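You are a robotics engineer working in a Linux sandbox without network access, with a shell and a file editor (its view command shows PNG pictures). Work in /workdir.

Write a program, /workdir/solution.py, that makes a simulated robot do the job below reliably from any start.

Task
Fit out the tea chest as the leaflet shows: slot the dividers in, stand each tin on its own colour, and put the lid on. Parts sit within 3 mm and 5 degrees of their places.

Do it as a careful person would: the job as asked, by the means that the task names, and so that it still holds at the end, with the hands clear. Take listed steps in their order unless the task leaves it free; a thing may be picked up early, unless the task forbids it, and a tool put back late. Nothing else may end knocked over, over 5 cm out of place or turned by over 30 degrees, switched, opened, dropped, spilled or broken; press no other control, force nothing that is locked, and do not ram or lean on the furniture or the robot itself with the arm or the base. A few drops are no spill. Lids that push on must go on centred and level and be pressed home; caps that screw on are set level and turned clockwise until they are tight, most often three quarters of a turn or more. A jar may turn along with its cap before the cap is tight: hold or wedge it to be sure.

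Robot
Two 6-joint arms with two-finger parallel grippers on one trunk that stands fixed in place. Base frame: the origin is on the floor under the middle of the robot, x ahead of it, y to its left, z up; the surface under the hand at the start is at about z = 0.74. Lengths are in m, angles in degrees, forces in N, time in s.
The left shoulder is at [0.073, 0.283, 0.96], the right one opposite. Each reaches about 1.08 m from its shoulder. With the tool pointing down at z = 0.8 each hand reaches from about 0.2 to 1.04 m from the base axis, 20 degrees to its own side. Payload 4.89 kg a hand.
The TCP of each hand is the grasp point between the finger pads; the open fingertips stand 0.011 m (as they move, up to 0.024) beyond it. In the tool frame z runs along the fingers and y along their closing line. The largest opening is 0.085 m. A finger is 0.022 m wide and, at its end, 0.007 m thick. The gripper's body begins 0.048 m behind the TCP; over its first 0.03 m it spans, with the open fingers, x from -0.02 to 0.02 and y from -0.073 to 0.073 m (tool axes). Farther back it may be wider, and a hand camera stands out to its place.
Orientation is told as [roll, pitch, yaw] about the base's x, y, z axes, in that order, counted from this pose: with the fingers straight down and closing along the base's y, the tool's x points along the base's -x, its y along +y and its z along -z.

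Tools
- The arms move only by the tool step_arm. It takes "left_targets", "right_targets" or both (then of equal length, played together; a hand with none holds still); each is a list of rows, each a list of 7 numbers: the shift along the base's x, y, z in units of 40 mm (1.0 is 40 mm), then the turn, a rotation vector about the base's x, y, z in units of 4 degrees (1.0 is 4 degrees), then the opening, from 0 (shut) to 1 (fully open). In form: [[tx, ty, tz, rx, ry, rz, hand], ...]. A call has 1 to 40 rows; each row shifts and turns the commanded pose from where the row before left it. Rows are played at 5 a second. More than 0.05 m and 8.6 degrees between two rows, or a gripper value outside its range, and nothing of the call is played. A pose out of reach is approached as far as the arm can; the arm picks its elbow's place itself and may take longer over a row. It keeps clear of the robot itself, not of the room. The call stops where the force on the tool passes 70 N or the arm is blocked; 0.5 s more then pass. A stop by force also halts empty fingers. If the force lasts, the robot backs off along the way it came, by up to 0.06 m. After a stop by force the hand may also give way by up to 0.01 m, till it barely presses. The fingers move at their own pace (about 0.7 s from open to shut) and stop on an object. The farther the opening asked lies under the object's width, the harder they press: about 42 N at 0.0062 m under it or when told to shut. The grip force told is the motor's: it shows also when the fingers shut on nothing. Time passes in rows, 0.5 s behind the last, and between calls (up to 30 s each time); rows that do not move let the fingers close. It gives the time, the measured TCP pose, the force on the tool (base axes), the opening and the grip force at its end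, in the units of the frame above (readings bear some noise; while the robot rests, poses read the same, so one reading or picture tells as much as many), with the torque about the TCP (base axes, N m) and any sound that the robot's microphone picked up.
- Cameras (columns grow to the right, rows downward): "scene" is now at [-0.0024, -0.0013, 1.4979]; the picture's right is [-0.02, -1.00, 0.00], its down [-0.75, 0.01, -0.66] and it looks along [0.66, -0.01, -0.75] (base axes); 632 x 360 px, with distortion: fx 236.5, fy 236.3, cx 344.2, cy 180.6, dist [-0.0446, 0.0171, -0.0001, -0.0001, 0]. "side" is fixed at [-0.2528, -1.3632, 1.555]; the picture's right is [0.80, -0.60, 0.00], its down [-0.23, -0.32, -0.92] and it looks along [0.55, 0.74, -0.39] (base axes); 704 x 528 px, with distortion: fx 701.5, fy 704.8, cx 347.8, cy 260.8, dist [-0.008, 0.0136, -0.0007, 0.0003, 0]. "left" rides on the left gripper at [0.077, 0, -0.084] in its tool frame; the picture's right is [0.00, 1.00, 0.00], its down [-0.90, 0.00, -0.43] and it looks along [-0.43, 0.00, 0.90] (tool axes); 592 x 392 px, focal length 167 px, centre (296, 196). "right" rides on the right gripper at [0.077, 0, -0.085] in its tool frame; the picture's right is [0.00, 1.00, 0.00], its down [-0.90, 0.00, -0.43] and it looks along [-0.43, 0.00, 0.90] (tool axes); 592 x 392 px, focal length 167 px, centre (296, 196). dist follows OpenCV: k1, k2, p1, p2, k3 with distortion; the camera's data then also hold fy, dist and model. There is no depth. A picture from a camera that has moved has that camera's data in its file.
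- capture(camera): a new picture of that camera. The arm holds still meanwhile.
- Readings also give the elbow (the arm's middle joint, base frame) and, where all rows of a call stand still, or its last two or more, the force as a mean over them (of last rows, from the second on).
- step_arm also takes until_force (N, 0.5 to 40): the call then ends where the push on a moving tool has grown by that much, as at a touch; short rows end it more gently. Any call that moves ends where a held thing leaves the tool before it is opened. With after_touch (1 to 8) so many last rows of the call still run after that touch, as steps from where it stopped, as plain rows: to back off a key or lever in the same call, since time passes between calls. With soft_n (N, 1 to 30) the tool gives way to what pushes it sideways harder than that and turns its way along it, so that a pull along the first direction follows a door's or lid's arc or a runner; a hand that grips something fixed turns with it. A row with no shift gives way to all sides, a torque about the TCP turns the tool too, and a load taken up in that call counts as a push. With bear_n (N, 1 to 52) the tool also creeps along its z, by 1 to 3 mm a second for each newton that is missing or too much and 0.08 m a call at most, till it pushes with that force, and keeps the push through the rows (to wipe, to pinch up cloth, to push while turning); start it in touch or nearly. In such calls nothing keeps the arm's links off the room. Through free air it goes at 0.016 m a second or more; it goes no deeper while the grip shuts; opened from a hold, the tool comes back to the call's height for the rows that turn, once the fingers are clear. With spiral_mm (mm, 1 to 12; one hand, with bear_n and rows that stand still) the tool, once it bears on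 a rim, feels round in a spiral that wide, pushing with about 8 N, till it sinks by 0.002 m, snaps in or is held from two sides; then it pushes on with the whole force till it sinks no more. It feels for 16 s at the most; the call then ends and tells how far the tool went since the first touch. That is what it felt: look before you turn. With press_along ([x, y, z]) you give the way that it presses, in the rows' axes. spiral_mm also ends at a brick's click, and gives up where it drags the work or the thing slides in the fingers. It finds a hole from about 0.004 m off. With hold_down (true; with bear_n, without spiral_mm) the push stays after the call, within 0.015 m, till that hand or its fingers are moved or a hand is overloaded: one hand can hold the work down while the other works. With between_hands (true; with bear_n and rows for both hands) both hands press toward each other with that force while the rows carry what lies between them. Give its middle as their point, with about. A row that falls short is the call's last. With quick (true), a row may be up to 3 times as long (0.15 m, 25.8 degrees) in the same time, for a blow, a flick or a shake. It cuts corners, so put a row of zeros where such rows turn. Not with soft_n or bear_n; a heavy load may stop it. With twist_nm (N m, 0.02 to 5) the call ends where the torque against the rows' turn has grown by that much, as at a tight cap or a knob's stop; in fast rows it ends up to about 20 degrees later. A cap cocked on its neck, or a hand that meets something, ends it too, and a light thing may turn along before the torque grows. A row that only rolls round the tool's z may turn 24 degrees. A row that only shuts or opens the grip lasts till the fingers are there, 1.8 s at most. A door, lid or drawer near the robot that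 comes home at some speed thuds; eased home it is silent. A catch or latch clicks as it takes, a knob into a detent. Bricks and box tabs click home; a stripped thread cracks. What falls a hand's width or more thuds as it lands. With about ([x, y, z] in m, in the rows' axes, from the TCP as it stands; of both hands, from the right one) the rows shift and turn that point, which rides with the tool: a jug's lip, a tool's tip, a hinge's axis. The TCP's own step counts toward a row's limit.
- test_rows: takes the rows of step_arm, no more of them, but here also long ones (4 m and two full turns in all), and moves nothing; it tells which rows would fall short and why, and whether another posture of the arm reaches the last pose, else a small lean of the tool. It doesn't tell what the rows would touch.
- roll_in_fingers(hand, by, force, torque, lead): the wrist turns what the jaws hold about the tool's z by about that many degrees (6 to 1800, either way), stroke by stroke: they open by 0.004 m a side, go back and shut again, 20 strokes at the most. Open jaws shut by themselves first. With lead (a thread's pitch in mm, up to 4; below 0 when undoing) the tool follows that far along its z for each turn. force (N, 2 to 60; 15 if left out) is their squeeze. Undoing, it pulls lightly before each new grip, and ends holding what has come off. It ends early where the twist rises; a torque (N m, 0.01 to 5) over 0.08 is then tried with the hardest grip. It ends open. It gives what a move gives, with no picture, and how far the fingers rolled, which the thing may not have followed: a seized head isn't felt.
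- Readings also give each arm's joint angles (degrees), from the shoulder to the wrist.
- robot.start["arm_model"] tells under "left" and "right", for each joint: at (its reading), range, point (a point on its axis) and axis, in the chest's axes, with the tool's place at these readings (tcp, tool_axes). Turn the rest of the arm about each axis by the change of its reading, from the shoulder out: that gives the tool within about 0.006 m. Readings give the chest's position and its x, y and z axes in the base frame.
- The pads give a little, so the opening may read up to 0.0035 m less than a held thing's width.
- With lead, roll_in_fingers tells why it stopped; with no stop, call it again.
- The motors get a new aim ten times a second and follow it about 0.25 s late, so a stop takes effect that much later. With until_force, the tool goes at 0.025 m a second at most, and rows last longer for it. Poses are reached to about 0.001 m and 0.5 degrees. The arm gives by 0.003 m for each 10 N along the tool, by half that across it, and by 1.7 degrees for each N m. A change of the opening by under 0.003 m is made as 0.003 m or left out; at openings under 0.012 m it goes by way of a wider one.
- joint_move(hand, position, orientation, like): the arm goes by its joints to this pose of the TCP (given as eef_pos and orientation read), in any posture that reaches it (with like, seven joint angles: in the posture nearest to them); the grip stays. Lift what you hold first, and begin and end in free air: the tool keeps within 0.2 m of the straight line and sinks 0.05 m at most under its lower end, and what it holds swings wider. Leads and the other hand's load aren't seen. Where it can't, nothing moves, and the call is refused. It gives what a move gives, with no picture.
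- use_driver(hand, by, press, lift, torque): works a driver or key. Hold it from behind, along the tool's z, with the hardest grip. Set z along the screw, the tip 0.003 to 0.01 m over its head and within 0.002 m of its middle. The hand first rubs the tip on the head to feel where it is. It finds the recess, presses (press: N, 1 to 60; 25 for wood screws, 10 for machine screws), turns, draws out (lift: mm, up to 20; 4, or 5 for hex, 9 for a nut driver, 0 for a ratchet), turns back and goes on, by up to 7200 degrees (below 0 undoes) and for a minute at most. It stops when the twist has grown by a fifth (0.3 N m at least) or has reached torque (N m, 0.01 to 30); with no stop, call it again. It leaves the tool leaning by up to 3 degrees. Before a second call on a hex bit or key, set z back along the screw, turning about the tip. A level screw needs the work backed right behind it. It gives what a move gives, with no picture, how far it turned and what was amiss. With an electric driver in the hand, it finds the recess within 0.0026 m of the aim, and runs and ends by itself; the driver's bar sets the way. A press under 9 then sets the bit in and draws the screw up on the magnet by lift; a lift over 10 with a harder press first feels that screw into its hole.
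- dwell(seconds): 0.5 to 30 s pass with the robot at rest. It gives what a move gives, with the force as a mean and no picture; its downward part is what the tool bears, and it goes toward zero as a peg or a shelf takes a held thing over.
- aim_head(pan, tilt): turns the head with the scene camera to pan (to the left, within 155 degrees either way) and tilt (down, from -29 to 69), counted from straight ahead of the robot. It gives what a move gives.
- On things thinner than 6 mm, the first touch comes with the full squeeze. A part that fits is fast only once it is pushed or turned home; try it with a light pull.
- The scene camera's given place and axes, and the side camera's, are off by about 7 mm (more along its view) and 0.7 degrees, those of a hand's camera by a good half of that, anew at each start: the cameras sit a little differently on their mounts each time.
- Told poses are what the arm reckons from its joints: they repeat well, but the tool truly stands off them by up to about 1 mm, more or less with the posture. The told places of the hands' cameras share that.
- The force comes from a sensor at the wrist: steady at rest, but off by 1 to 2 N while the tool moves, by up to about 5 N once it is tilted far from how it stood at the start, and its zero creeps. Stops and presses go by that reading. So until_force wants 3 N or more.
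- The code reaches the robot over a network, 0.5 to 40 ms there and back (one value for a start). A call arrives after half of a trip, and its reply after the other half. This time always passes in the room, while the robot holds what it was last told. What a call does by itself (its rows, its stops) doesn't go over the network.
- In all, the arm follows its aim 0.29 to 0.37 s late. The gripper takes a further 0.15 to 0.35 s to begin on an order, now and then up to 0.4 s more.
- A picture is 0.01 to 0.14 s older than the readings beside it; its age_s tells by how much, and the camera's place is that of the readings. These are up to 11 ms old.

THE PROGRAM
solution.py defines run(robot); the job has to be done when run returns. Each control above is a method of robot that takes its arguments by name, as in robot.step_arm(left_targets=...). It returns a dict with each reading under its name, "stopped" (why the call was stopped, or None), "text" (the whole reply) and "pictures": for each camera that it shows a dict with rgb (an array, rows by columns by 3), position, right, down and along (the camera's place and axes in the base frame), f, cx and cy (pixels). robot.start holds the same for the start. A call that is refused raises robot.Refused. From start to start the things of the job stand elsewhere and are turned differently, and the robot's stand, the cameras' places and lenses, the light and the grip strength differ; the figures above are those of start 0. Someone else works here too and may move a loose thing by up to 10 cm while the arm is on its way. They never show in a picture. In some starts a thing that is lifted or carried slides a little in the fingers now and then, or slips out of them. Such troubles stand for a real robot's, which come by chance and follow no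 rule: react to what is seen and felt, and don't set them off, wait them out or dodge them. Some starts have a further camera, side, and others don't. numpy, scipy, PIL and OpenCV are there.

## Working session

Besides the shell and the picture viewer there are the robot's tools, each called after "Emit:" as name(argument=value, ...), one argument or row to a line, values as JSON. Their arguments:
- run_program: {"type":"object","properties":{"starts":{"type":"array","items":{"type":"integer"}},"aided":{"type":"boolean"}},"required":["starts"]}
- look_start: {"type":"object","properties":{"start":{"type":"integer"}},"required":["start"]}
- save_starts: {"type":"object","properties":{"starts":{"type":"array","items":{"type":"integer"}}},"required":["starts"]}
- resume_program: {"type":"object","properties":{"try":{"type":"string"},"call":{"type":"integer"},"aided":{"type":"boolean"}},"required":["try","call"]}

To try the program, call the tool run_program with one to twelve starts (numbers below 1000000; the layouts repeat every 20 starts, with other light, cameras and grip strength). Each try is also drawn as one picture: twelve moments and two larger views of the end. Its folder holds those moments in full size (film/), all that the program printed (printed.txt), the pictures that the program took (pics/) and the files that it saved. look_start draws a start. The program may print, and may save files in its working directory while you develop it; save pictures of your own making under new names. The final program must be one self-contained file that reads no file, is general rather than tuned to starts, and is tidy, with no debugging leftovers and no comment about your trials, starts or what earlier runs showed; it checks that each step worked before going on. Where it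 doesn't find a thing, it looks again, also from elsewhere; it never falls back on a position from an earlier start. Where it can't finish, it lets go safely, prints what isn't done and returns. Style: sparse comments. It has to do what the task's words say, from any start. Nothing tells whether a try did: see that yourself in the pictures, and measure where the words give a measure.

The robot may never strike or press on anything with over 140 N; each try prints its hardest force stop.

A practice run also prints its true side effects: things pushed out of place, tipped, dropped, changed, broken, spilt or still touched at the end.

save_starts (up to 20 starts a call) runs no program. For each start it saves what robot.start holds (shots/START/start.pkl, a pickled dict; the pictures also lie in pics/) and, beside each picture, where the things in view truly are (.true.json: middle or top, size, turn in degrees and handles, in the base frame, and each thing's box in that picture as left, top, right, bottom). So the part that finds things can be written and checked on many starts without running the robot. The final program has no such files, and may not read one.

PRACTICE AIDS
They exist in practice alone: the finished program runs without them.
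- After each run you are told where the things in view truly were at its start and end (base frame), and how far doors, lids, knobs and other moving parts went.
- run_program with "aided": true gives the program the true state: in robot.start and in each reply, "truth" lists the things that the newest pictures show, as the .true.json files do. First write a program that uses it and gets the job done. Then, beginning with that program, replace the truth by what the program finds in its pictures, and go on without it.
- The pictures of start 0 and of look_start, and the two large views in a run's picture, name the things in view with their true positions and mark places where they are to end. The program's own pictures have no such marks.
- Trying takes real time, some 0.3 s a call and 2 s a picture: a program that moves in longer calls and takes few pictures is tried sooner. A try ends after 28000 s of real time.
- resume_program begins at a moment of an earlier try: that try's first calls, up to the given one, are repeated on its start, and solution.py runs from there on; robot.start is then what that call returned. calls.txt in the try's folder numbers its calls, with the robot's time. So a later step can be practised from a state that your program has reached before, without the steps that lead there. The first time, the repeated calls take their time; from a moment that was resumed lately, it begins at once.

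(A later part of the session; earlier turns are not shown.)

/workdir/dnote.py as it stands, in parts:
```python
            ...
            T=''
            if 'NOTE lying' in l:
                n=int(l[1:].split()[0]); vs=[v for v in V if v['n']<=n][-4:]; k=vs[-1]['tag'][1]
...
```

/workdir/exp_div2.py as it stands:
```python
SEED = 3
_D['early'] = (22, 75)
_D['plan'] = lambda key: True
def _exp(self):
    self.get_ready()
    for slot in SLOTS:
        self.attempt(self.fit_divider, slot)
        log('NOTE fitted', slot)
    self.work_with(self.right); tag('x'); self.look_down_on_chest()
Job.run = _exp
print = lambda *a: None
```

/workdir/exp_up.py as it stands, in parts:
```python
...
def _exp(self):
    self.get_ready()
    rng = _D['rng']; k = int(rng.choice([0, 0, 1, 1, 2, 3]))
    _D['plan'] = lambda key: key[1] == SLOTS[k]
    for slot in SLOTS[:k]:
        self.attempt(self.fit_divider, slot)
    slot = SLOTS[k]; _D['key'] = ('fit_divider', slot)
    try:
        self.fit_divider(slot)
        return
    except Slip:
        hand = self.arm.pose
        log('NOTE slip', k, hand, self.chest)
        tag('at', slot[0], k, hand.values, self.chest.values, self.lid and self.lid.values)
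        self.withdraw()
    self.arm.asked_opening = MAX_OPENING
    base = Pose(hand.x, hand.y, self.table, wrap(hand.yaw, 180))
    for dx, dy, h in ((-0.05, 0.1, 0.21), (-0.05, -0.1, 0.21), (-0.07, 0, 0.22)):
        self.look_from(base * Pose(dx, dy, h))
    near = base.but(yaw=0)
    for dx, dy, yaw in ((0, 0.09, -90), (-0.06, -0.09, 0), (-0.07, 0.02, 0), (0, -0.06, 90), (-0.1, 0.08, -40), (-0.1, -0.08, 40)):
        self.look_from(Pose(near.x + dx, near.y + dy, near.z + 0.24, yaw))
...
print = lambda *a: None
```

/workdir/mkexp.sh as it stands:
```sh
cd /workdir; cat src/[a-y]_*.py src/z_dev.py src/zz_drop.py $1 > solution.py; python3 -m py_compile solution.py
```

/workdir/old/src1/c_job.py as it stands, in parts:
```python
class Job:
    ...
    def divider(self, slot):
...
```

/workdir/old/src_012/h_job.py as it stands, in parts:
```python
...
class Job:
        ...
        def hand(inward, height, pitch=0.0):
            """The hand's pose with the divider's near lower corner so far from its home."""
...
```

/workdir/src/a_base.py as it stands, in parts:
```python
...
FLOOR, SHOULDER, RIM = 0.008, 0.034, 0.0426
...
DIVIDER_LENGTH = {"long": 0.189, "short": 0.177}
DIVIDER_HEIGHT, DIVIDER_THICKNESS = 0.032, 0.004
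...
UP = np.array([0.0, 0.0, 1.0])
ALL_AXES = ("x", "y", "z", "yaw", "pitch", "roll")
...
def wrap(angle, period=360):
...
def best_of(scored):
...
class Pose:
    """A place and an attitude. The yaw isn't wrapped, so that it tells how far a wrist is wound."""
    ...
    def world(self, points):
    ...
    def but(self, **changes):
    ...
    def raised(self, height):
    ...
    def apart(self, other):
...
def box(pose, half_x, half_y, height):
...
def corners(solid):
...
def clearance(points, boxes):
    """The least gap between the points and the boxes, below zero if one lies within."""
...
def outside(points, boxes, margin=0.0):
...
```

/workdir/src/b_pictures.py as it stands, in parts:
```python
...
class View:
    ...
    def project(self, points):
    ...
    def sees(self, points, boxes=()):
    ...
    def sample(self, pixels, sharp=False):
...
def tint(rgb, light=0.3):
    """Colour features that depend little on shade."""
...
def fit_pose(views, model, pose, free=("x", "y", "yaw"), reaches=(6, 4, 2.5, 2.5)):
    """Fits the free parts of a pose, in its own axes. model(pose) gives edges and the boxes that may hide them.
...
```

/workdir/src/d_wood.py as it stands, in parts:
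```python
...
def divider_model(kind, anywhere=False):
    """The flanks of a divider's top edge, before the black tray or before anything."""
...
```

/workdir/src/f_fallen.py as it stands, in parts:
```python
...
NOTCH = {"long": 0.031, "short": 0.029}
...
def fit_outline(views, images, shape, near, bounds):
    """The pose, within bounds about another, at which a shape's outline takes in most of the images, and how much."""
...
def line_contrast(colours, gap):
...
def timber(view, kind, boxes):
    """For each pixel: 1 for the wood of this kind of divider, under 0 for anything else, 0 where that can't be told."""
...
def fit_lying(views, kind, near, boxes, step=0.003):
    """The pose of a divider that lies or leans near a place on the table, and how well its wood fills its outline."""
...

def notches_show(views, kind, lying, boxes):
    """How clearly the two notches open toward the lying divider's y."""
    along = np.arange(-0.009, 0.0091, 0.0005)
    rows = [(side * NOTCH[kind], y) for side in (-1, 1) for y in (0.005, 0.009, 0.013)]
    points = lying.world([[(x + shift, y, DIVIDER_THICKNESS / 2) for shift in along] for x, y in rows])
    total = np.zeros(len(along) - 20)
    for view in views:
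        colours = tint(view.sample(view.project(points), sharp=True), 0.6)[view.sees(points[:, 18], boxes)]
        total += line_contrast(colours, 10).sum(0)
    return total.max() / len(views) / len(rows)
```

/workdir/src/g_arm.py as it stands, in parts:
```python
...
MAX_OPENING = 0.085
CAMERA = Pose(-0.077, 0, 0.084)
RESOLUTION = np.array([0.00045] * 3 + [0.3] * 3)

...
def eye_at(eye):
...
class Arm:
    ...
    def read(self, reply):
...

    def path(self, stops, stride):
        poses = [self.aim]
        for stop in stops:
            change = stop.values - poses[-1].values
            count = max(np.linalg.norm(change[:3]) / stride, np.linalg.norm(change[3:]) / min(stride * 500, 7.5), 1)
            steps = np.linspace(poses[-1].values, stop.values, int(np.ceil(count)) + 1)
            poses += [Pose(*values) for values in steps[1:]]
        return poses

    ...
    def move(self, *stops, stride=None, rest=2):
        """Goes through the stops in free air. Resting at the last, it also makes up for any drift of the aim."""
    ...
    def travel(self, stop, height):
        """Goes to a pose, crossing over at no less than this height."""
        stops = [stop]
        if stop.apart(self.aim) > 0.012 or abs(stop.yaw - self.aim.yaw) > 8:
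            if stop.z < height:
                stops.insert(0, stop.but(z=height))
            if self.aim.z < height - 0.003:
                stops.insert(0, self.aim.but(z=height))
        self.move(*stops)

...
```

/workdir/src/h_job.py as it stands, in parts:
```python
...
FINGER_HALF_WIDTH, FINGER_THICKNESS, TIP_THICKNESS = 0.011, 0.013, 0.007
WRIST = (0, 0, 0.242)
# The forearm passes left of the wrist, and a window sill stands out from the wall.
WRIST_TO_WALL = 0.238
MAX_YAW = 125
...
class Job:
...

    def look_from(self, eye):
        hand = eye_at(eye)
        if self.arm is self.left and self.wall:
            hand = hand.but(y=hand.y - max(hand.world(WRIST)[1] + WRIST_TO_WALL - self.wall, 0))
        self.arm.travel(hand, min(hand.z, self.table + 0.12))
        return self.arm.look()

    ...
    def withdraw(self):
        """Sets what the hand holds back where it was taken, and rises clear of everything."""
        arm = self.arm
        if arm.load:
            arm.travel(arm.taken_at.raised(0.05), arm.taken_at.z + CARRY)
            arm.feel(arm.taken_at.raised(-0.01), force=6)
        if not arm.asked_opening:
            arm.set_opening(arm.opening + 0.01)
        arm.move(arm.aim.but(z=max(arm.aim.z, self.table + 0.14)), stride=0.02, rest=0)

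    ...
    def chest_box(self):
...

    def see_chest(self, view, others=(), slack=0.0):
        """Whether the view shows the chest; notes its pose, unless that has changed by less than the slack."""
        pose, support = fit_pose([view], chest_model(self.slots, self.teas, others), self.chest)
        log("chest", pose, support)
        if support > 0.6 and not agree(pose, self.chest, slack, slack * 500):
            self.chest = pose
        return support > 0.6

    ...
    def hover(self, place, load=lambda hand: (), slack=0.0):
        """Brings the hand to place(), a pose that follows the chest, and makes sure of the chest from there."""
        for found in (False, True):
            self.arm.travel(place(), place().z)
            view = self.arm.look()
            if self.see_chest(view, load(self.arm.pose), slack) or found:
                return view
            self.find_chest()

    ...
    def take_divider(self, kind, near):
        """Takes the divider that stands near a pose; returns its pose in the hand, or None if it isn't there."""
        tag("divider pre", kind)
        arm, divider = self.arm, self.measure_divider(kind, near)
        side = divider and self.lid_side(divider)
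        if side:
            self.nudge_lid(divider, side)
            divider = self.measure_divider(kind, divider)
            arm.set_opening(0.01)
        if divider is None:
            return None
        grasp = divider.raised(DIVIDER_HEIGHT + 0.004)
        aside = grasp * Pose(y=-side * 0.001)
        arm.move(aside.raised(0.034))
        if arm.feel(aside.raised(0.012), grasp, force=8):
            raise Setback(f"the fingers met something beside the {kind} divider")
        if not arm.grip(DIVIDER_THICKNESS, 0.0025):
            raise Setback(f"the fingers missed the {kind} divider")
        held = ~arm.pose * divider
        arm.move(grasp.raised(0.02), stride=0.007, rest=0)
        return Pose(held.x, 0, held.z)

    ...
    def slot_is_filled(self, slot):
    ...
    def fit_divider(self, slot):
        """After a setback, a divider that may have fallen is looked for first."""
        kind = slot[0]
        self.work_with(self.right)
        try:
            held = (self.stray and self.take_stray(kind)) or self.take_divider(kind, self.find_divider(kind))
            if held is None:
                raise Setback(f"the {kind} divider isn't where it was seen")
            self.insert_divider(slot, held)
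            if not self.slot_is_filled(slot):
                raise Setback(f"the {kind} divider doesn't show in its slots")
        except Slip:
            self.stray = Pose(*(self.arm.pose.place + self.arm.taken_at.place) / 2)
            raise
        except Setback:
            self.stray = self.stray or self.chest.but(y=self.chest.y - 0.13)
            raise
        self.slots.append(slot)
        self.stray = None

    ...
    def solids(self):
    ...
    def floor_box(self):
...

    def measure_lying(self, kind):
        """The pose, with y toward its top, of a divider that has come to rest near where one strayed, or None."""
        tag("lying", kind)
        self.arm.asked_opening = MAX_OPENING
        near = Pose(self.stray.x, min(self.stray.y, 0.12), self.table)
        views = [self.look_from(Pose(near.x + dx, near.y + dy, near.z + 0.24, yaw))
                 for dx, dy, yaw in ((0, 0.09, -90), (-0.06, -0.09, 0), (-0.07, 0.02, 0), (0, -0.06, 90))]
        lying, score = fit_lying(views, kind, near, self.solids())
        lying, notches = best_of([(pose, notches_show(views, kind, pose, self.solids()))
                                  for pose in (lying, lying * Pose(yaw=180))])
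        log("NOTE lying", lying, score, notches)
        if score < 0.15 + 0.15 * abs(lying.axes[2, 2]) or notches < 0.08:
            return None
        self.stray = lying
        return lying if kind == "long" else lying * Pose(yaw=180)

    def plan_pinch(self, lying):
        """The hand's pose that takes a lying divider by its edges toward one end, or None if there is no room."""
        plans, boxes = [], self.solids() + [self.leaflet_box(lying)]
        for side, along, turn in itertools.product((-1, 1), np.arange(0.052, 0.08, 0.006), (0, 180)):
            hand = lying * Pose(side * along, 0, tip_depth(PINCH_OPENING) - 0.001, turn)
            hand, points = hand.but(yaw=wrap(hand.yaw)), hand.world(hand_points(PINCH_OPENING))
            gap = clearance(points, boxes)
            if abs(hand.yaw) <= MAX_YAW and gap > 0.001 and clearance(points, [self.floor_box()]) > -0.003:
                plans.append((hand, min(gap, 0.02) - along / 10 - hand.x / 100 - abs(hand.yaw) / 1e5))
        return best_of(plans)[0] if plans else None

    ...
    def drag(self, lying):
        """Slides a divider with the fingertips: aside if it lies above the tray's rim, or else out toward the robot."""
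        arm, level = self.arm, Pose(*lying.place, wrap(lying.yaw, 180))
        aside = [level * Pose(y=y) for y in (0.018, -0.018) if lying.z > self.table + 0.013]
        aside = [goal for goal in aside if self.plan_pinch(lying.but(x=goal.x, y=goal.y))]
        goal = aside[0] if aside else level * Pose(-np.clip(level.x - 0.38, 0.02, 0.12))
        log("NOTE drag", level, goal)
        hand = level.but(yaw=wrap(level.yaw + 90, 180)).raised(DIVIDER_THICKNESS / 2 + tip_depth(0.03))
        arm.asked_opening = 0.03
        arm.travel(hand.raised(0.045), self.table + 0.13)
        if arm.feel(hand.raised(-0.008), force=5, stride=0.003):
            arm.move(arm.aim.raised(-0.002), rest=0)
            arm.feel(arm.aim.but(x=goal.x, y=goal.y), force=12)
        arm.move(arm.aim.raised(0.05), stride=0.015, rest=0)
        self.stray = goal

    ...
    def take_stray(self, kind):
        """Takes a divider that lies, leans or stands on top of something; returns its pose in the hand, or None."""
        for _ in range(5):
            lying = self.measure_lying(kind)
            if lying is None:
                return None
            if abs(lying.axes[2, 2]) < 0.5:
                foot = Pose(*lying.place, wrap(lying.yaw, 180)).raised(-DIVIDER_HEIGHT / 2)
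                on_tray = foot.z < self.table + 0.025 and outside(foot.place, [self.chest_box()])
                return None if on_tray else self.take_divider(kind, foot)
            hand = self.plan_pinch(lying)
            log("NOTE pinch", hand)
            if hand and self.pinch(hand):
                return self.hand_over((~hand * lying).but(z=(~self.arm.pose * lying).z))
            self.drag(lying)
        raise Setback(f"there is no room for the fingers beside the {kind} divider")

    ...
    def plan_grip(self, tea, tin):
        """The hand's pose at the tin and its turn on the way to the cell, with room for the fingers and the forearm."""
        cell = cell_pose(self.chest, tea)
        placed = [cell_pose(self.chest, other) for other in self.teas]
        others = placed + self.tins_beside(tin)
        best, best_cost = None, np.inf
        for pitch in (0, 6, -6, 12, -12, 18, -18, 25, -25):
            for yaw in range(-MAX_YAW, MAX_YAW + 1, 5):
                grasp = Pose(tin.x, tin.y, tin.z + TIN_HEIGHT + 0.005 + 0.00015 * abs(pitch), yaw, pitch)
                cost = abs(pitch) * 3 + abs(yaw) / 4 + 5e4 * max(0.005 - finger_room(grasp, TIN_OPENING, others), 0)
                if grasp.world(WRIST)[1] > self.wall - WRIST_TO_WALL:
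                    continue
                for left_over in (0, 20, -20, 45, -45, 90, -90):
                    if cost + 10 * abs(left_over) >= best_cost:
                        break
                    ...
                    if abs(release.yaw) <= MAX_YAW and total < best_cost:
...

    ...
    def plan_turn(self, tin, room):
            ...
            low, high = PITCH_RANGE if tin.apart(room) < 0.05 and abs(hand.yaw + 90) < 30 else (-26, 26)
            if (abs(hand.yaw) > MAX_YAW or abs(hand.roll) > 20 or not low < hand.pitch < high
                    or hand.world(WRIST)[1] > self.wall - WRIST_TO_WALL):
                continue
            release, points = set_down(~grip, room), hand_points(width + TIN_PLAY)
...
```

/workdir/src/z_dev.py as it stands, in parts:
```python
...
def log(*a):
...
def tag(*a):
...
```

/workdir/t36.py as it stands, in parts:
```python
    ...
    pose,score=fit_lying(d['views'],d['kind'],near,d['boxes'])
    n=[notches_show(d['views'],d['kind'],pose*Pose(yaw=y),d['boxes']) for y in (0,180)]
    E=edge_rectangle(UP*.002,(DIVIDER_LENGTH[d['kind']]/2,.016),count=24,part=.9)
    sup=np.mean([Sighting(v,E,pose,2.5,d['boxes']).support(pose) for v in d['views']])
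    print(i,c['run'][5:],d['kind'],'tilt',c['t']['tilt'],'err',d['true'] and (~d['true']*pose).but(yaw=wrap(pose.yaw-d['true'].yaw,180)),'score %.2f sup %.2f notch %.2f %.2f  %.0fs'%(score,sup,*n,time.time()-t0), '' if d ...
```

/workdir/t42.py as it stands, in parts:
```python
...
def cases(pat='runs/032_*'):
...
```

```bash
cd /workdir; python3 - <<'E'
p='src/f_fallen.py'; s=open(p).read()
i=s.index('def notches_show')
s=s[:i]+'''def fit_upright(views, kind, near, boxes):
    """The pose of a divider that is on edge in or on the chest, and how well the views bear out its top."""
    bounds = dict(x=(-0.03, 0.03), y=(-0.03, 0.03), z=(-0.024, 0.016), yaw=(-10, 10), pitch=(-13, 13))
    shape = corners(box(Pose(), DIVIDER_LENGTH[kind] / 2, DIVIDER_THICKNESS / 2, DIVIDER_HEIGHT))
    rough, score = fit_outline(views, [timber(view, kind, boxes) for view in views], shape, near.raised(0.03), bounds)
    changes = itertools.product((-0.003, 0.003), (-0.004, 0.004), (-3, 3), (-3, 3))
    guesses = [near.raised(RIM)] + [rough * Pose(0, *change) for change in changes]
    pose, support = best_of([fit_pose(views, divider_model(kind, True), guess, ALL_AXES[1:5]) for guess in guesses])
    return pose, support * (score > 0.08 and clearance(pose.world(UP * DIVIDER_HEIGHT), boxes) > 0.003)


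def find_notches(views, kind, lying, boxes):
    """The lying divider's pose, shifted to where two notches open toward its y, and how clearly they do."""
    along = np.arange(-40, 41) * 0.0005
    rows = [(side * NOTCH[kind], y) for side in (-1, 1) for y in (0.005, 0.009, 0.013)]
    points = lying.world([[(x + shift, y, DIVIDER_THICKNESS / 2) for shift in along] for x, y in rows])
    total = np.zeros(len(along) - 20)
    for view in views:
        colours = tint(view.sample(view.project(points), sharp=True), 0.6)[view.sees(points[:, 40], boxes)]
        total += line_contrast(colours, 10).sum(0)
    return lying * Pose(along[10 + total.argmax()]), total.max() / len(views) / len(rows)


'''
open(p,'w').write(s)
for p in ('t36.py','t46.py'):
    s=open(p).read().replace("notches_show(d['views'],d['kind'],pose*Pose(yaw=y),d['boxes']) for","find_notches(d['views'],d['kind'],pose*Pose(yaw=y),d['boxes']) for")
    s=s.replace("    E=edge_rect","    sh=(~pose*best_of(n)[0]).x; n=[a[1] for a in n]\n    E=edge_rect").replace("'score %.2f","'shift %.1f'%(sh*1000),'score %.2f")
    open(p,'w').write(s)
E
cat > t46.py <<'E'
from t42 import *
part=int(sys.argv[1])
for i,c in enumerate(cases()):
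    V=c['views'][3:7]; kind=c['kind']; h=c['hand']
    if len(V)<3 or i%2!=part: continue
    near=Pose(h.x,h.y,.74,wrap(h.yaw,180))
    p,s=fit_lying(V,kind,near,c['boxes'])
    p,n=best_of([find_notches(V,kind,p*Pose(yaw=y),c['boxes']) for y in (0,180)])
    print(c['run'][9:],kind,'true',c['t']['centre'],c['t']['yaw'],c['t']['tilt'],p,round(s,2),round(n,2),*fit_upright(c['views'][:3],kind,near,c['boxes']))
E
python3 t46.py 0 > v/a.txt & python3 t46.py 1 > v/b.txt; wait; cat v/a.txt v/b.txt;  python3 t36.py 0 > v/a.txt & python3 t36.py 1 > v/b.txt; wait; cat v/a.txt v/b.txt | cut -c1-150
```

```text
start0 long true [0.625, -0.103, 0.799] 8.0 0 <685.7 -76.6 739.9 | 2.0 21.8 4.6> 0.31 0.11 <625.3 -103.1 781.8 | 8.1 -0.1 -0.0> 0.8923076923076924
start2 long true [0.631, -0.086, 0.799] -8.0 0 <631.5 -87.0 797.5 | 172.3 0.6 92.0> 0.21 0.4 <630.9 -85.8 781.9 | -8.1 -0.1 0.0> 0.5909090909090909
start4 long true [0.57, -0.002, 0.781] 87.0 11 <688.3 245.7 741.9 | 236.0 -23.8 -69.3> 0.02 0.01 <569.4 -9.2 763.0 | 86.8 -10.8 -0.0> 0.7840909090909091
start6 long true [0.781, 0.012, 0.742] -80.0 90 <781.2 10.1 740.7 | 99.1 0.2 -3.2> 0.73 0.23 <759.6 2.5 760.0 | -89.0 -13.2 -1.4> 0.3522727272727273
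start9 short true [0.645, -0.088, 0.799] -6.0 0 <643.6 -91.1 800.5 | 174.0 -2.5 -76.8> 0.23 0.05 <645.5 -88.3 782.0 | -5.4 -0.2 -0.0> 0.9846153846153847
start11 long true [0.485, 0.104, 0.769] 81.0 90 <485.1 104.0 767.9 | 80.8 11.0 1.4> 0.69 0.42 <484.9 94.9 784.9 | 78.3 -0.2 -0.0> 0.2159090909090909
start3 long true [0.543, -0.008, 0.799] 90.0 0 <696.9 216.7 741.7 | 225.0 -24.5 -33.2> 0.08 0.01 <543.3 -8.2 782.5 | 89.8 -0.1 0.2> 0.6136363636363636
start5 long true [0.708, 0.048, 0.799] -77.0 0 <425.1 260.9 786.5 | -19.4 30.9 31.7> 0.1 0.0 <708.4 48.5 782.7 | -76.9 -0.1 -0.0> 0.5
start8 long true [0.613, 0.028, 0.768] 83.0 90 <612.9 28.5 768.0 | 262.9 -11.8 0.6> 0.61 0.79 <615.3 18.1 786.5 | 83.5 0.0 -0.0> 0.29545454545454547
0 024_start8 long tilt 90 err <0.0 0.0 -0.0 | -0.0 0.0 0.0> shift 0.5 score 1.04 sup 0.95 notch 0.65 0.01  6s 
2 024_start9 short tilt 90 err <-0.0 -0.0 0.1 | -0.1 -0.1 0.2> shift -0.5 score 0.80 sup 0.98 notch 0.28 0.00  5s 
4 024_start11 short tilt 0 err None shift -5.0 score 0.22 sup 0.54 notch 0.10 0.07  9s <579.5 -77.5 757.1 | -8.9 -0.5 -86.9>
6 024_start11 short tilt 0 err None shift -15.0 score 0.03 sup 0.57 notch 0.00 0.01  13s <507.5 6.2 765.3 | -13.6 2.1 55.4>
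8 024_start13 long tilt 90 err <-0.0 -0.0 0.0 | -0.0 0.0 0.0> shift 1.0 score 0.54 sup 0.86 notch 0.67 0.01  7s 
10 024_start15 short tilt 7 err None shift 1.0 score 0.33 sup 0.68 notch 0.07 0.01  8s <665.7 -256.0 765.4 | -22.1 4.4 -87.2>
12 024_start16 long tilt 0 err None shift 1.5 score 0.49 sup 0.66 notch 0.16 0.40  8s <587.9 -200.6 768.2 | -6.3 -1.9 -91.7>
14 024_start17 short tilt 0 err None shift 0.0 score 0.45 sup 0.60 notch 0.11 0.01  5s <666.7 -235.4 774.6 | -3.5 -0.0 -83.9>
16 024_start18 short tilt 62 err <-0.0 0.1 -0.1 | -0.0 -0.1 0.1> shift 0.0 score 0.69 sup 0.86 notch 0.34 0.02  3s 
18 024_start19 short tilt 0 err None shift -0.5 score 0.38 sup 0.70 notch 0.13 0.01  5s <572.7 -178.8 774.5 | 2.1 -0.6 -84.6>
20 024_start19 short tilt 0 err None shift 1.0 score 0.39 sup 0.74 notch 0.19 0.03  6s <573.1 -185.7 769.6 | 2.2 -0.1 -90.1>
22 024_start19 short tilt 90 err <-0.0 0.0 -0.0 | -0.0 -0.0 0.0> shift -0.0 score 1.07 sup 0.99 notch 1.15 0.00  5s 
24 022_start1 long tilt 70 err <0.1 -0.0 -0.1 | 0.1 0.2 -0.5> shift -0.5 score 0.80 sup 0.89 notch 0.75 0.01  10s 
26 022_start3 long tilt 68 err <0.1 -0.1 0.0 | 0.1 0.1 0.6> shift 0.5 score 0.74 sup 0.80 notch 0.45 0.03  8s 
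28 022_start5 long tilt 73 err <0.0 -0.0 0.0 | -0.0 -0.0 0.0> shift -1.0 score 0.84 sup 0.93 notch 0.47 0.01  7s 
30 022_start7 long tilt 75 err <0.0 -0.0 0.0 | 0.0 0.0 0.1> shift 0.5 score 0.83 sup 0.91 notch 0.40 0.01  7s 
1 024_start9 short tilt 4 err None shift -15.0 score 0.03 sup 0.25 notch 0.00 0.00  11s <871.0 69.6 762.6 | -87.7 15.4 -80.0>
3 024_start10 short tilt 90 err <0.0 -0.0 0.0 | -0.0 -0.0 -0.1> shift -1.5 score 0.77 sup 0.96 notch 0.01 0.51  5s 
5 024_start11 short tilt 0 err None shift -1.0 score 0.20 sup 0.63 notch 0.19 0.02  13s <576.1 -81.0 765.2 | -8.9 -0.0 -90.0>
7 024_start12 short tilt 118 err <0.0 0.0 0.0 | 0.0 0.0 -0.0> shift -0.5 score 0.74 sup 0.98 notch 0.01 1.41  6s 
9 024_start14 short tilt 90 err <-0.0 0.0 -0.0 | 0.0 -0.0 0.0> shift 0.0 score 1.01 sup 0.91 notch 0.01 1.37  5s 
11 024_start15 short tilt 90 err <-0.0 0.0 0.0 | 0.1 -0.0 -0.4> shift 0.0 score 0.93 sup 1.00 notch 0.46 0.00  5s 
13 024_start16 long tilt 89 err <0.0 0.0 -0.0 | 0.0 0.0 -0.1> shift 0.0 score 0.78 sup 0.86 notch 0.45 0.01  4s 
15 024_start17 short tilt 90 err <0.0 0.0 0.0 | -0.0 0.0 -0.0> shift 0.0 score 1.06 sup 1.00 notch 0.00 1.07  3s 
17 024_start19 short tilt 0 err None shift 1.0 score 0.37 sup 0.66 notch 0.13 0.01  10s <572.1 -181.2 774.1 | 1.5 1.2 -86.4>
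19 024_start19 short tilt 0 err None shift 0.5 score 0.36 sup 0.71 notch 0.11 0.01  7s <572.5 -178.6 774.2 | 2.7 0.0 -84.7>
21 024_start19 short tilt 0 err None shift -0.0 score 0.45 sup 0.66 notch 0.13 0.02  6s <573.9 -184.7 774.1 | 3.2 -0.5 -84.6>
23 022_start0 long tilt 7 err None shift 0.5 score 0.37 sup 0.67 notch 0.49 0.05  8s <669.7 -198.1 759.9 | -1.0 -3.7 84.9>
25 022_start2 long tilt 90 err <-0.0 -0.0 0.0 | -0.0 0.0 0.3> shift 0.0 score 0.77 sup 0.78 notch 0.19 0.02  7s 
27 022_start4 long tilt 87 err <-0.0 0.0 0.0 | 0.0 -0.0 -0.0> shift -0.0 score 0.57 sup 0.91 notch 0.53 0.00  6s 
29 022_start6 long tilt 90 err <0.0 -0.0 0.0 | -0.0 0.0 -0.1> shift 0.0 score 0.90 sup 0.93 notch 0.69 0.01  7s 
```

```bash
cd /workdir; python3 - <<'E'
p='src/g_arm.py'; s=open(p).read()
def rep(a,b,n=1):
    global s
    assert s.count(a)==n,(a,s.count(a))
    s=s.replace(a,b)
rep('''CAMERA = Pose(-0.077, 0, 0.084)
''','''CAMERA, WRIST = Pose(-0.077, 0, 0.084), (0, 0, 0.242)
SHOULDERS = {"left": (0.073, 0.283, 0.96), "right": (0.073, -0.283, 0.96)}
WRIST_REACH = 0.83
''')
rep('''    def path(self, stops, stride):''','''    def within_reach(self, hand):
        """The pose, drawn in toward the shoulder as far as need be."""
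        x, y, z = hand.world(WRIST) - SHOULDERS[self.side]
        excess = max(1 - np.sqrt(WRIST_REACH ** 2 - z ** 2) / np.hypot(x, y), 0)
        return hand.but(x=hand.x - excess * x, y=hand.y - excess * y)

    def reaches(self, hand):
        return self.within_reach(hand).apart(hand) < 0.003

    def path(self, stops, stride):''')
rep("stops.insert(0, stop.but(z=height))","stops.insert(0, self.within_reach(stop.but(z=height)))")
rep("stops.insert(0, self.aim.but(z=height))","stops.insert(0, self.within_reach(self.aim.but(z=height)))")
open(p,'w').write(s)

p='src/h_job.py'; s=open(p).read()
rep("WRIST = (0, 0, 0.242)\n","")
rep("        hand = eye_at(eye)\n","        hand = self.arm.within_reach(eye_at(eye))\n")
rep("arm.move(arm.aim.but(z=max(arm.aim.z, self.table + 0.14)), stride=0.02, rest=0)","arm.move(arm.within_reach(arm.aim.but(z=max(arm.aim.z, self.table + 0.14))), stride=0.02, rest=0)")
rep("            self.arm.travel(place(), place().z)\n","            self.arm.travel(self.arm.within_reach(place()), place().z)\n")
rep("        grasp = divider.raised(DIVIDER_HEIGHT + 0.004)\n","        grasp = divider * Pose(z=DIVIDER_HEIGHT + 0.004)\n")
rep("        arm.move(grasp.raised(0.02), stride=0.007, rest=0)\n        return Pose(held.x","        arm.move(grasp.raised(0.02).but(pitch=0), stride=0.007, rest=0)\n        return Pose(held.x")
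rep('''            if not self.slot_is_filled(slot):
                raise''','''            self.stray = self.arm.pose
            if not self.slot_is_filled(slot):
                raise''')
rep('''            self.stray = Pose(*(self.arm.pose.place + self.arm.taken_at.place) / 2)
''','''            hand = self.arm.pose
            self.stray = hand if self.over_chest(hand) else Pose(*(hand.place + self.arm.taken_at.place) / 2)
''')
rep('''    def see_chest(self, view''','''    def over_chest(self, thing):
        return not outside(thing.place, [self.chest_box()], 0.01)

    def see_chest(self, view''')
rep('''    def measure_lying(self, kind):''','''    def measure_upright(self, kind):
        """The pose of a divider that has dropped onto the chest and stayed on edge, or None."""
        tag("upright", kind)
        self.arm.asked_opening = MAX_OPENING
        near = Pose(self.stray.x, self.stray.y, self.table, wrap(self.stray.yaw, 180))
        views = [self.look_from(near * Pose(-0.05, y, 0.21)) for y in (0.1, 0, -0.1)]
        upright, support = fit_upright(views, kind, near, self.solids())
        log("NOTE upright", upright, support)
        return upright.but(roll=0) if support > 0.45 else None

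    def measure_lying(self, kind):''')
rep('''        lying, notches = best_of([(pose, notches_show(views, kind, pose, self.solids()))
                                  for pose in (lying, lying * Pose(yaw=180))])
''','''        lying, notches = best_of([find_notches(views, kind, lying * Pose(yaw=turn), self.solids()) for turn in (0, 180)])
''')
rep('''        for _ in range(5):
            lying = self.measure_lying(kind)
''','''        upright = self.over_chest(self.stray) and self.measure_upright(kind)
        held = upright and self.take_divider(kind, upright)
        if held:
            return held
        for _ in range(5):
            lying = self.measure_lying(kind)
''')
rep("on_tray = foot.z < self.table + 0.025 and outside(foot.place, [self.chest_box()])","on_tray = foot.z < self.table + 0.025 and not self.over_chest(foot)")
rep('''        goal = aside[0] if aside else level * Pose(-np.clip(level.x - 0.38, 0.02, 0.12))
''','''        out = level * Pose(-np.clip(level.x - 0.38, 0.02, 0.12)) if abs(level.yaw) < 60 else level.but(x=level.x - 0.03)
        goal = aside[0] if aside else out
''')
rep('''            if abs(hand.yaw) <= MAX_YAW and gap > 0.001 and clearance(points, [self.floor_box()]) > -0.003:
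''','''            gap = gap if clearance(points, [self.floor_box()]) > -0.003 else 0
            if abs(hand.yaw) <= MAX_YAW and gap > 0.001 and self.arm.reaches(hand * Pose(z=0.045)):
''')
rep('''                if grasp.world(WRIST)[1] > self.wall - WRIST_TO_WALL:
                    continue
''','''                if not self.may_go(grasp):
                    continue
''')
rep('''            if (abs(hand.yaw) > MAX_YAW or abs(hand.roll) > 20 or not low < hand.pitch < high
                    or hand.world(WRIST)[1] > self.wall - WRIST_TO_WALL):
''','''            if abs(hand.yaw) > MAX_YAW or abs(hand.roll) > 20 or not (low < hand.pitch < high and self.may_go(hand)):
''')
rep('''    def look_from(self, eye):''','''    def may_go(self, hand):
        return hand.world(WRIST)[1] <= self.wall - WRIST_TO_WALL and self.arm.reaches(hand.raised(0.04))

    def look_from(self, eye):''')
open(p,'w').write(s)
E
sed -i 's/SEED = 3/SEED = 8/' exp_div2.py; sh mkexp.sh exp_div2.py; python3 - <<'E'
import re
s=open('/workdir/dnote.py').read()
s=s.replace("if 'NOTE lying' in l:","if 'NOTE lying' in l or 'NOTE upright' in l:").replace("[-4:]","[-3:]")
open('/workdir/dnote.py','w').write(s)
E
```

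```text
(no output)
```

Emit:
run_program(
  starts=[0,7,9,12,15,10],
  aided=true,
)

```text
start 0: the program ran to its end; ended at 520 s after 254 calls; force stops 0; side effects: none; picture: runs/033_start0/film.png
truly, at the start (base frame, m): tea chest middle [0.613, -0.015, 0.761], turned -172.0 degrees; long divider middle [0.672, -0.173, 0.76], turned 0.0 degrees; short divider middle [0.673, -0.229, 0.76], turned 0.0 degrees; long divider middle [0.673, -0.201, 0.76], turned 0.0 degrees; short divider middle [0.673, -0.257, 0.76], turned 0.0 degrees; rooibos tin middle [0.675, 0.246, 0.772], turned -106.0 degrees; ginger tin middle [0.587, 0.337, 0.772], turned -108.0 degrees; camomile tin middle [0.751, 0.278, 0.772], turned -57.0 degrees; mint tin middle [0.606, 0.182, 0.772], turned -74.0 degrees; sencha tin middle [0.761, 0.201, 0.772], turned -108.0 degrees; assam tin middle [0.664, 0.346, 0.772], turned -57.0 degrees; berry tin middle [0.508, 0.182, 0.768], turned -42.0 degrees; rose tin middle [0.742, 0.356, 0.772], turned -74.0 degrees; oolong tin middle [0.575, 0.258, 0.772], turned -16.0 degrees; glazed lid middle [0.674, -0.378, 0.776], turned -90.0 degrees; cream tray middle [0.674, 0.269, 0.747], turned -83.0 degrees
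truly, at the end (base frame, m): tea chest middle [0.612, -0.015, 0.761], turned -172.0 degrees; long divider middle [0.608, 0.014, 0.764], turned 8.0 degrees; short divider middle [0.582, -0.019, 0.764], turned -82.0 degrees; long divider middle [0.617, -0.044, 0.764], turned 8.0 degrees; short divider middle [0.643, -0.01, 0.764], turned -82.0 degrees; rooibos tin middle [0.675, 0.246, 0.772], turned -106.0 degrees; ginger tin middle [0.587, 0.337, 0.772], turned -108.0 degrees; camomile tin middle [0.751, 0.278, 0.772], turned -57.0 degrees; mint tin middle [0.606, 0.182, 0.772], turned -74.0 degrees; sencha tin middle [0.761, 0.201, 0.772], turned -108.0 degrees; assam tin middle [0.664, 0.346, 0.772], turned -57.0 degrees; berry tin middle [0.508, 0.182, 0.768], turned -42.0 degrees; rose tin middle [0.742, 0.356, 0.772], turned -74.0 degrees; oolong tin middle [0.575, 0.258, 0.772], turned -16.0 degrees; glazed lid middle [0.674, -0.381, 0.776], turned -90.0 degrees; leaflet middle [0.937, 0.0, 0.873], turned -88.0 degrees

start 7: the program ran to its end; ended at 197 s after 86 calls; force stops 0; side effects: none; picture: runs/033_start7/film.png
truly, at the start (base frame, m): tea chest middle [0.685, 0.091, 0.761], turned -89.0 degrees; long divider middle [0.715, -0.072, 0.76], turned -2.0 degrees; short divider middle [0.714, -0.128, 0.76], turned -2.0 degrees; long divider middle [0.714, -0.1, 0.76], turned -2.0 degrees; short divider middle [0.713, -0.156, 0.76], turned -2.0 degrees; rooibos tin middle [0.732, 0.281, 0.772], turned -94.0 degrees; ginger tin middle [0.643, 0.43, 0.772], turned -111.0 degrees; camomile tin middle [0.804, 0.364, 0.772], turned -60.0 degrees; mint tin middle [0.655, 0.275, 0.772], turned -77.0 degrees; sencha tin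 middle [0.81, 0.287, 0.772], turned -111.0 degrees; assam tin middle [0.721, 0.436, 0.772], turned -60.0 degrees; berry tin middle [0.649, 0.353, 0.772], turned -94.0 degrees; rose tin middle [0.799, 0.442, 0.772], turned -77.0 degrees; oolong tin middle [0.727, 0.358, 0.772], turned -111.0 degrees; glazed lid middle [0.709, -0.277, 0.776], turned -92.0 degrees; cream tray middle [0.727, 0.358, 0.747], turned -86.0 degrees
truly, at the end (base frame, m): tea chest middle [0.707, 0.156, 0.761], turned -81.0 degrees; long divider middle [0.764, 0.17, 0.775], turned -47.0 degrees; short divider middle [0.714, -0.128, 0.76], turned -2.0 degrees; long divider middle [0.715, -0.1, 0.76], turned -2.0 degrees; short divider middle [0.713, -0.156, 0.76], turned -2.0 degrees; rooibos tin middle [0.742, 0.316, 0.772], turned -90.0 degrees; ginger tin middle [0.642, 0.459, 0.772], turned -107.0 degrees; camomile tin middle [0.808, 0.405, 0.772], turned -56.0 degrees; mint tin middle [0.665, 0.305, 0.772], turned -72.0 degrees; sencha tin middle [0.819, 0.327, 0.772], turned -107.0 degrees; assam tin middle [0.72, 0.471, 0.772], turned -56.0 degrees; berry tin middle [0.654, 0.382, 0.772], turned -90.0 degrees; rose tin middle [0.797, 0.482, 0.772], turned -73.0 degrees; oolong tin middle [0.731, 0.394, 0.772], turned -107.0 degrees; glazed lid middle [0.709, -0.277, 0.776], turned -92.0 degrees; black tray middle [0.711, -0.217, 0.747], turned -92.0 degrees

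start 9: the program ran to its end; ended at 422 s after 209 calls; force stops 0; side effects: none; picture: runs/033_start9/film.png
truly, at the start (base frame, m): tea chest middle [0.655, 0.007, 0.761], turned -96.0 degrees; long divider middle [0.634, -0.168, 0.76], turned 0.0 degrees; short divider middle [0.633, -0.224, 0.76], turned 0.0 degrees; long divider middle [0.634, -0.196, 0.76], turned 0.0 degrees; short divider middle [0.633, -0.252, 0.76], turned 0.0 degrees; rooibos tin middle [0.688, 0.206, 0.772], turned -94.0 degrees; ginger tin middle [0.599, 0.356, 0.772], turned -111.0 degrees; camomile tin middle [0.778, 0.287, 0.772], turned -121.0 degrees; mint tin middle [0.59, 0.187, 0.772], turned -44.0 degrees; sencha tin middle [0.766, 0.212, 0.772], turned -111.0 degrees; assam tin middle [0.677, 0.362, 0.772], turned -60.0 degrees; berry tin middle [0.604, 0.278, 0.772], turned -94.0 degrees; rose tin middle [0.754, 0.367, 0.772], turned -77.0 degrees; oolong tin middle [0.682, 0.284, 0.772], turned -111.0 degrees; glazed lid middle [0.632, -0.373, 0.776], turned -90.0 degrees; cream tray middle [0.682, 0.284, 0.747], turned -86.0 degrees
truly, at the end (base frame, m): tea chest middle [0.655, -0.001, 0.761], turned -98.0 degrees; long divider middle [0.683, -0.004, 0.764], turned 82.0 degrees; short divider middle [0.632, -0.063, 0.783], turned -4.0 degrees; long divider middle [0.626, 0.003, 0.764], turned 82.0 degrees; short divider middle [0.633, -0.252, 0.76], turned 0.0 degrees; rooibos tin middle [0.688, 0.206, 0.772], turned -94.0 degrees; ginger tin middle [0.599, 0.356, 0.772], turned -111.0 degrees; camomile tin middle [0.778, 0.287, 0.772], turned -121.0 degrees; mint tin middle [0.59, 0.187, 0.772], turned -44.0 degrees; sencha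 tin middle [0.766, 0.212, 0.772], turned -111.0 degrees; assam tin middle [0.677, 0.362, 0.772], turned -60.0 degrees; berry tin middle [0.604, 0.278, 0.772], turned -94.0 degrees; rose tin middle [0.754, 0.367, 0.772], turned -77.0 degrees; oolong tin middle [0.682, 0.284, 0.772], turned -111.0 degrees; glazed lid middle [0.632, -0.373, 0.776], turned -90.0 degrees; black tray middle [0.633, -0.313, 0.747], turned -90.0 degrees

start 12: the program ran to its end; ended at 495 s after 244 calls; force stops 0; side effects: none; picture: runs/033_start12/film.png
truly, at the start (base frame, m): tea chest middle [0.57, 0.011, 0.761], turned -92.0 degrees; long divider middle [0.647, -0.172, 0.76], turned 3.0 degrees; short divider middle [0.65, -0.228, 0.76], turned 3.0 degrees; long divider middle [0.649, -0.2, 0.76], turned 3.0 degrees; short divider middle [0.651, -0.256, 0.76], turned 3.0 degrees; rooibos tin middle [0.631, 0.189, 0.772], turned -99.0 degrees; ginger tin middle [0.557, 0.347, 0.772], turned -116.0 degrees; camomile tin middle [0.711, 0.266, 0.772], turned -65.0 degrees; mint tin middle [0.553, 0.191, 0.772], turned -82.0 degrees; sencha tin middle [0.705, 0.167, 0.772], turned -46.0 degrees; assam tin middle [0.635, 0.345, 0.772], turned -65.0 degrees; berry tin middle [0.555, 0.269, 0.772], turned -99.0 degrees; rose tin middle [0.713, 0.344, 0.772], turned -82.0 degrees; oolong tin middle [0.633, 0.267, 0.772], turned -116.0 degrees; glazed lid middle [0.657, -0.377, 0.776], turned -87.0 degrees; cream tray middle [0.633, 0.267, 0.747], turned -91.0 degrees
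truly, at the end (base frame, m): tea chest middle [0.57, 0.011, 0.761], turned -92.0 degrees; long divider middle [0.599, 0.01, 0.764], turned 88.0 degrees; short divider middle [0.569, -0.019, 0.764], turned -2.0 degrees; long divider middle [0.541, 0.013, 0.764], turned 88.0 degrees; short divider middle [0.571, 0.042, 0.764], turned -2.0 degrees; rooibos tin middle [0.631, 0.189, 0.772], turned -99.0 degrees; ginger tin middle [0.557, 0.347, 0.772], turned -116.0 degrees; camomile tin middle [0.711, 0.266, 0.772], turned -65.0 degrees; mint tin middle [0.553, 0.191, 0.772], turned -82.0 degrees; sencha tin middle [0.705, 0.167, 0.772], turned -46.0 degrees; assam tin middle [0.635, 0.345, 0.772], turned -65.0 degrees; berry tin middle [0.555, 0.269, 0.772], turned -99.0 degrees; rose tin middle [0.713, 0.344, 0.772], turned -82.0 degrees; oolong tin middle [0.633, 0.267, 0.772], turned -116.0 degrees; glazed lid middle [0.657, -0.381, 0.776], turned -88.0 degrees; leaflet middle [0.918, 0.06, 0.873], turned -85.0 degrees

start 15: the program ran to its end; ended at 472 s after 229 calls; force stops 0; side effects: none; picture: runs/033_start15/film.png
truly, at the start (base frame, m): tea chest middle [0.664, -0.003, 0.761], turned -91.0 degrees; long divider middle [0.693, -0.207, 0.76], turned -21.0 degrees; short divider middle [0.673, -0.259, 0.76], turned -21.0 degrees; long divider middle [0.683, -0.233, 0.76], turned -21.0 degrees; short divider middle [0.663, -0.285, 0.76], turned -21.0 degrees; rooibos tin middle [0.506, 0.148, 0.768], turned 124.0 degrees; ginger tin middle [0.568, 0.343, 0.772], turned -112.0 degrees; camomile tin middle [0.748, 0.283, 0.772], turned 84.0 degrees; mint tin middle [0.577, 0.187, 0.772], turned -78.0 degrees; sencha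 tin middle [0.733, 0.197, 0.772], turned -112.0 degrees; assam tin middle [0.646, 0.348, 0.772], turned -61.0 degrees; berry tin middle [0.619, 0.268, 0.772], turned -157.0 degrees; rose tin middle [0.723, 0.352, 0.772], turned -78.0 degrees; oolong tin middle [0.645, 0.193, 0.772], turned 11.0 degrees; glazed lid middle [0.62, -0.398, 0.776], turned -111.0 degrees; cream tray middle [0.65, 0.27, 0.747], turned -87.0 degrees
truly, at the end (base frame, m): tea chest middle [0.665, -0.003, 0.761], turned -91.0 degrees; long divider middle [0.694, -0.004, 0.764], turned 89.0 degrees; short divider middle [0.665, -0.035, 0.764], turned -1.0 degrees; long divider middle [0.636, -0.003, 0.764], turned 89.0 degrees; short divider middle [0.665, 0.027, 0.764], turned -1.0 degrees; rooibos tin middle [0.506, 0.148, 0.768], turned 124.0 degrees; ginger tin middle [0.568, 0.343, 0.772], turned -112.0 degrees; camomile tin middle [0.748, 0.283, 0.772], turned 84.0 degrees; mint tin middle [0.577, 0.187, 0.772], turned -78.0 degrees; sencha tin middle [0.733, 0.197, 0.772], turned -112.0 degrees; assam tin middle [0.646, 0.348, 0.772], turned -61.0 degrees; berry tin middle [0.619, 0.268, 0.772], turned -157.0 degrees; rose tin middle [0.723, 0.352, 0.772], turned -78.0 degrees; oolong tin middle [0.645, 0.193, 0.772], turned 11.0 degrees; glazed lid middle [0.619, -0.4, 0.776], turned -111.0 degrees; leaflet middle [0.938, 0.009, 0.873], turned -89.0 degrees

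start 10: the program ran to its end; ended at 310 s after 151 calls; force stops 0; side effects: none; picture: runs/033_start10/film.png
truly, at the start (base frame, m): tea chest middle [0.653, 0.104, 0.761], turned -93.0 degrees; long divider middle [0.712, -0.076, 0.76], turned 2.0 degrees; short divider middle [0.713, -0.132, 0.76], turned 2.0 degrees; long divider middle [0.713, -0.104, 0.76], turned 2.0 degrees; short divider middle [0.714, -0.16, 0.76], turned 2.0 degrees; rooibos tin middle [0.673, 0.284, 0.772], turned 157.0 degrees; ginger tin middle [0.572, 0.45, 0.772], turned -109.0 degrees; camomile tin middle [0.735, 0.388, 0.772], turned -58.0 degrees; mint tin middle [0.587, 0.295, 0.772], turned -75.0 degrees; sencha tin middle [0.743, 0.31, 0.772], turned -109.0 degrees; assam tin middle [0.65, 0.458, 0.772], turned -58.0 degrees; berry tin middle [0.58, 0.373, 0.772], turned -92.0 degrees; rose tin middle [0.728, 0.465, 0.772], turned -75.0 degrees; oolong tin middle [0.658, 0.38, 0.772], turned -109.0 degrees; glazed lid middle [0.717, -0.281, 0.776], turned -88.0 degrees; cream tray middle [0.658, 0.38, 0.747], turned -84.0 degrees
truly, at the end (base frame, m): tea chest middle [0.653, 0.105, 0.761], turned -93.0 degrees; long divider middle [0.673, 0.087, 0.769], turned 81.0 degrees; short divider middle [0.713, -0.132, 0.76], turned 2.0 degrees; long divider middle [0.71, -0.105, 0.76], turned 1.0 degrees; short divider middle [0.714, -0.16, 0.76], turned 2.0 degrees; rooibos tin middle [0.673, 0.284, 0.772], turned 157.0 degrees; ginger tin middle [0.572, 0.45, 0.772], turned -109.0 degrees; camomile tin middle [0.735, 0.388, 0.772], turned -58.0 degrees; mint tin middle [0.587, 0.295, 0.772], turned -75.0 degrees; sencha tin middle [0.743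, 0.31, 0.772], turned -109.0 degrees; assam tin middle [0.65, 0.458, 0.772], turned -58.0 degrees; berry tin middle [0.58, 0.373, 0.772], turned -92.0 degrees; rose tin middle [0.728, 0.465, 0.772], turned -75.0 degrees; oolong tin middle [0.658, 0.38, 0.772], turned -109.0 degrees; glazed lid middle [0.717, -0.281, 0.776], turned -88.0 degrees; cream tray middle [0.658, 0.38, 0.747], turned -84.0 degrees
```

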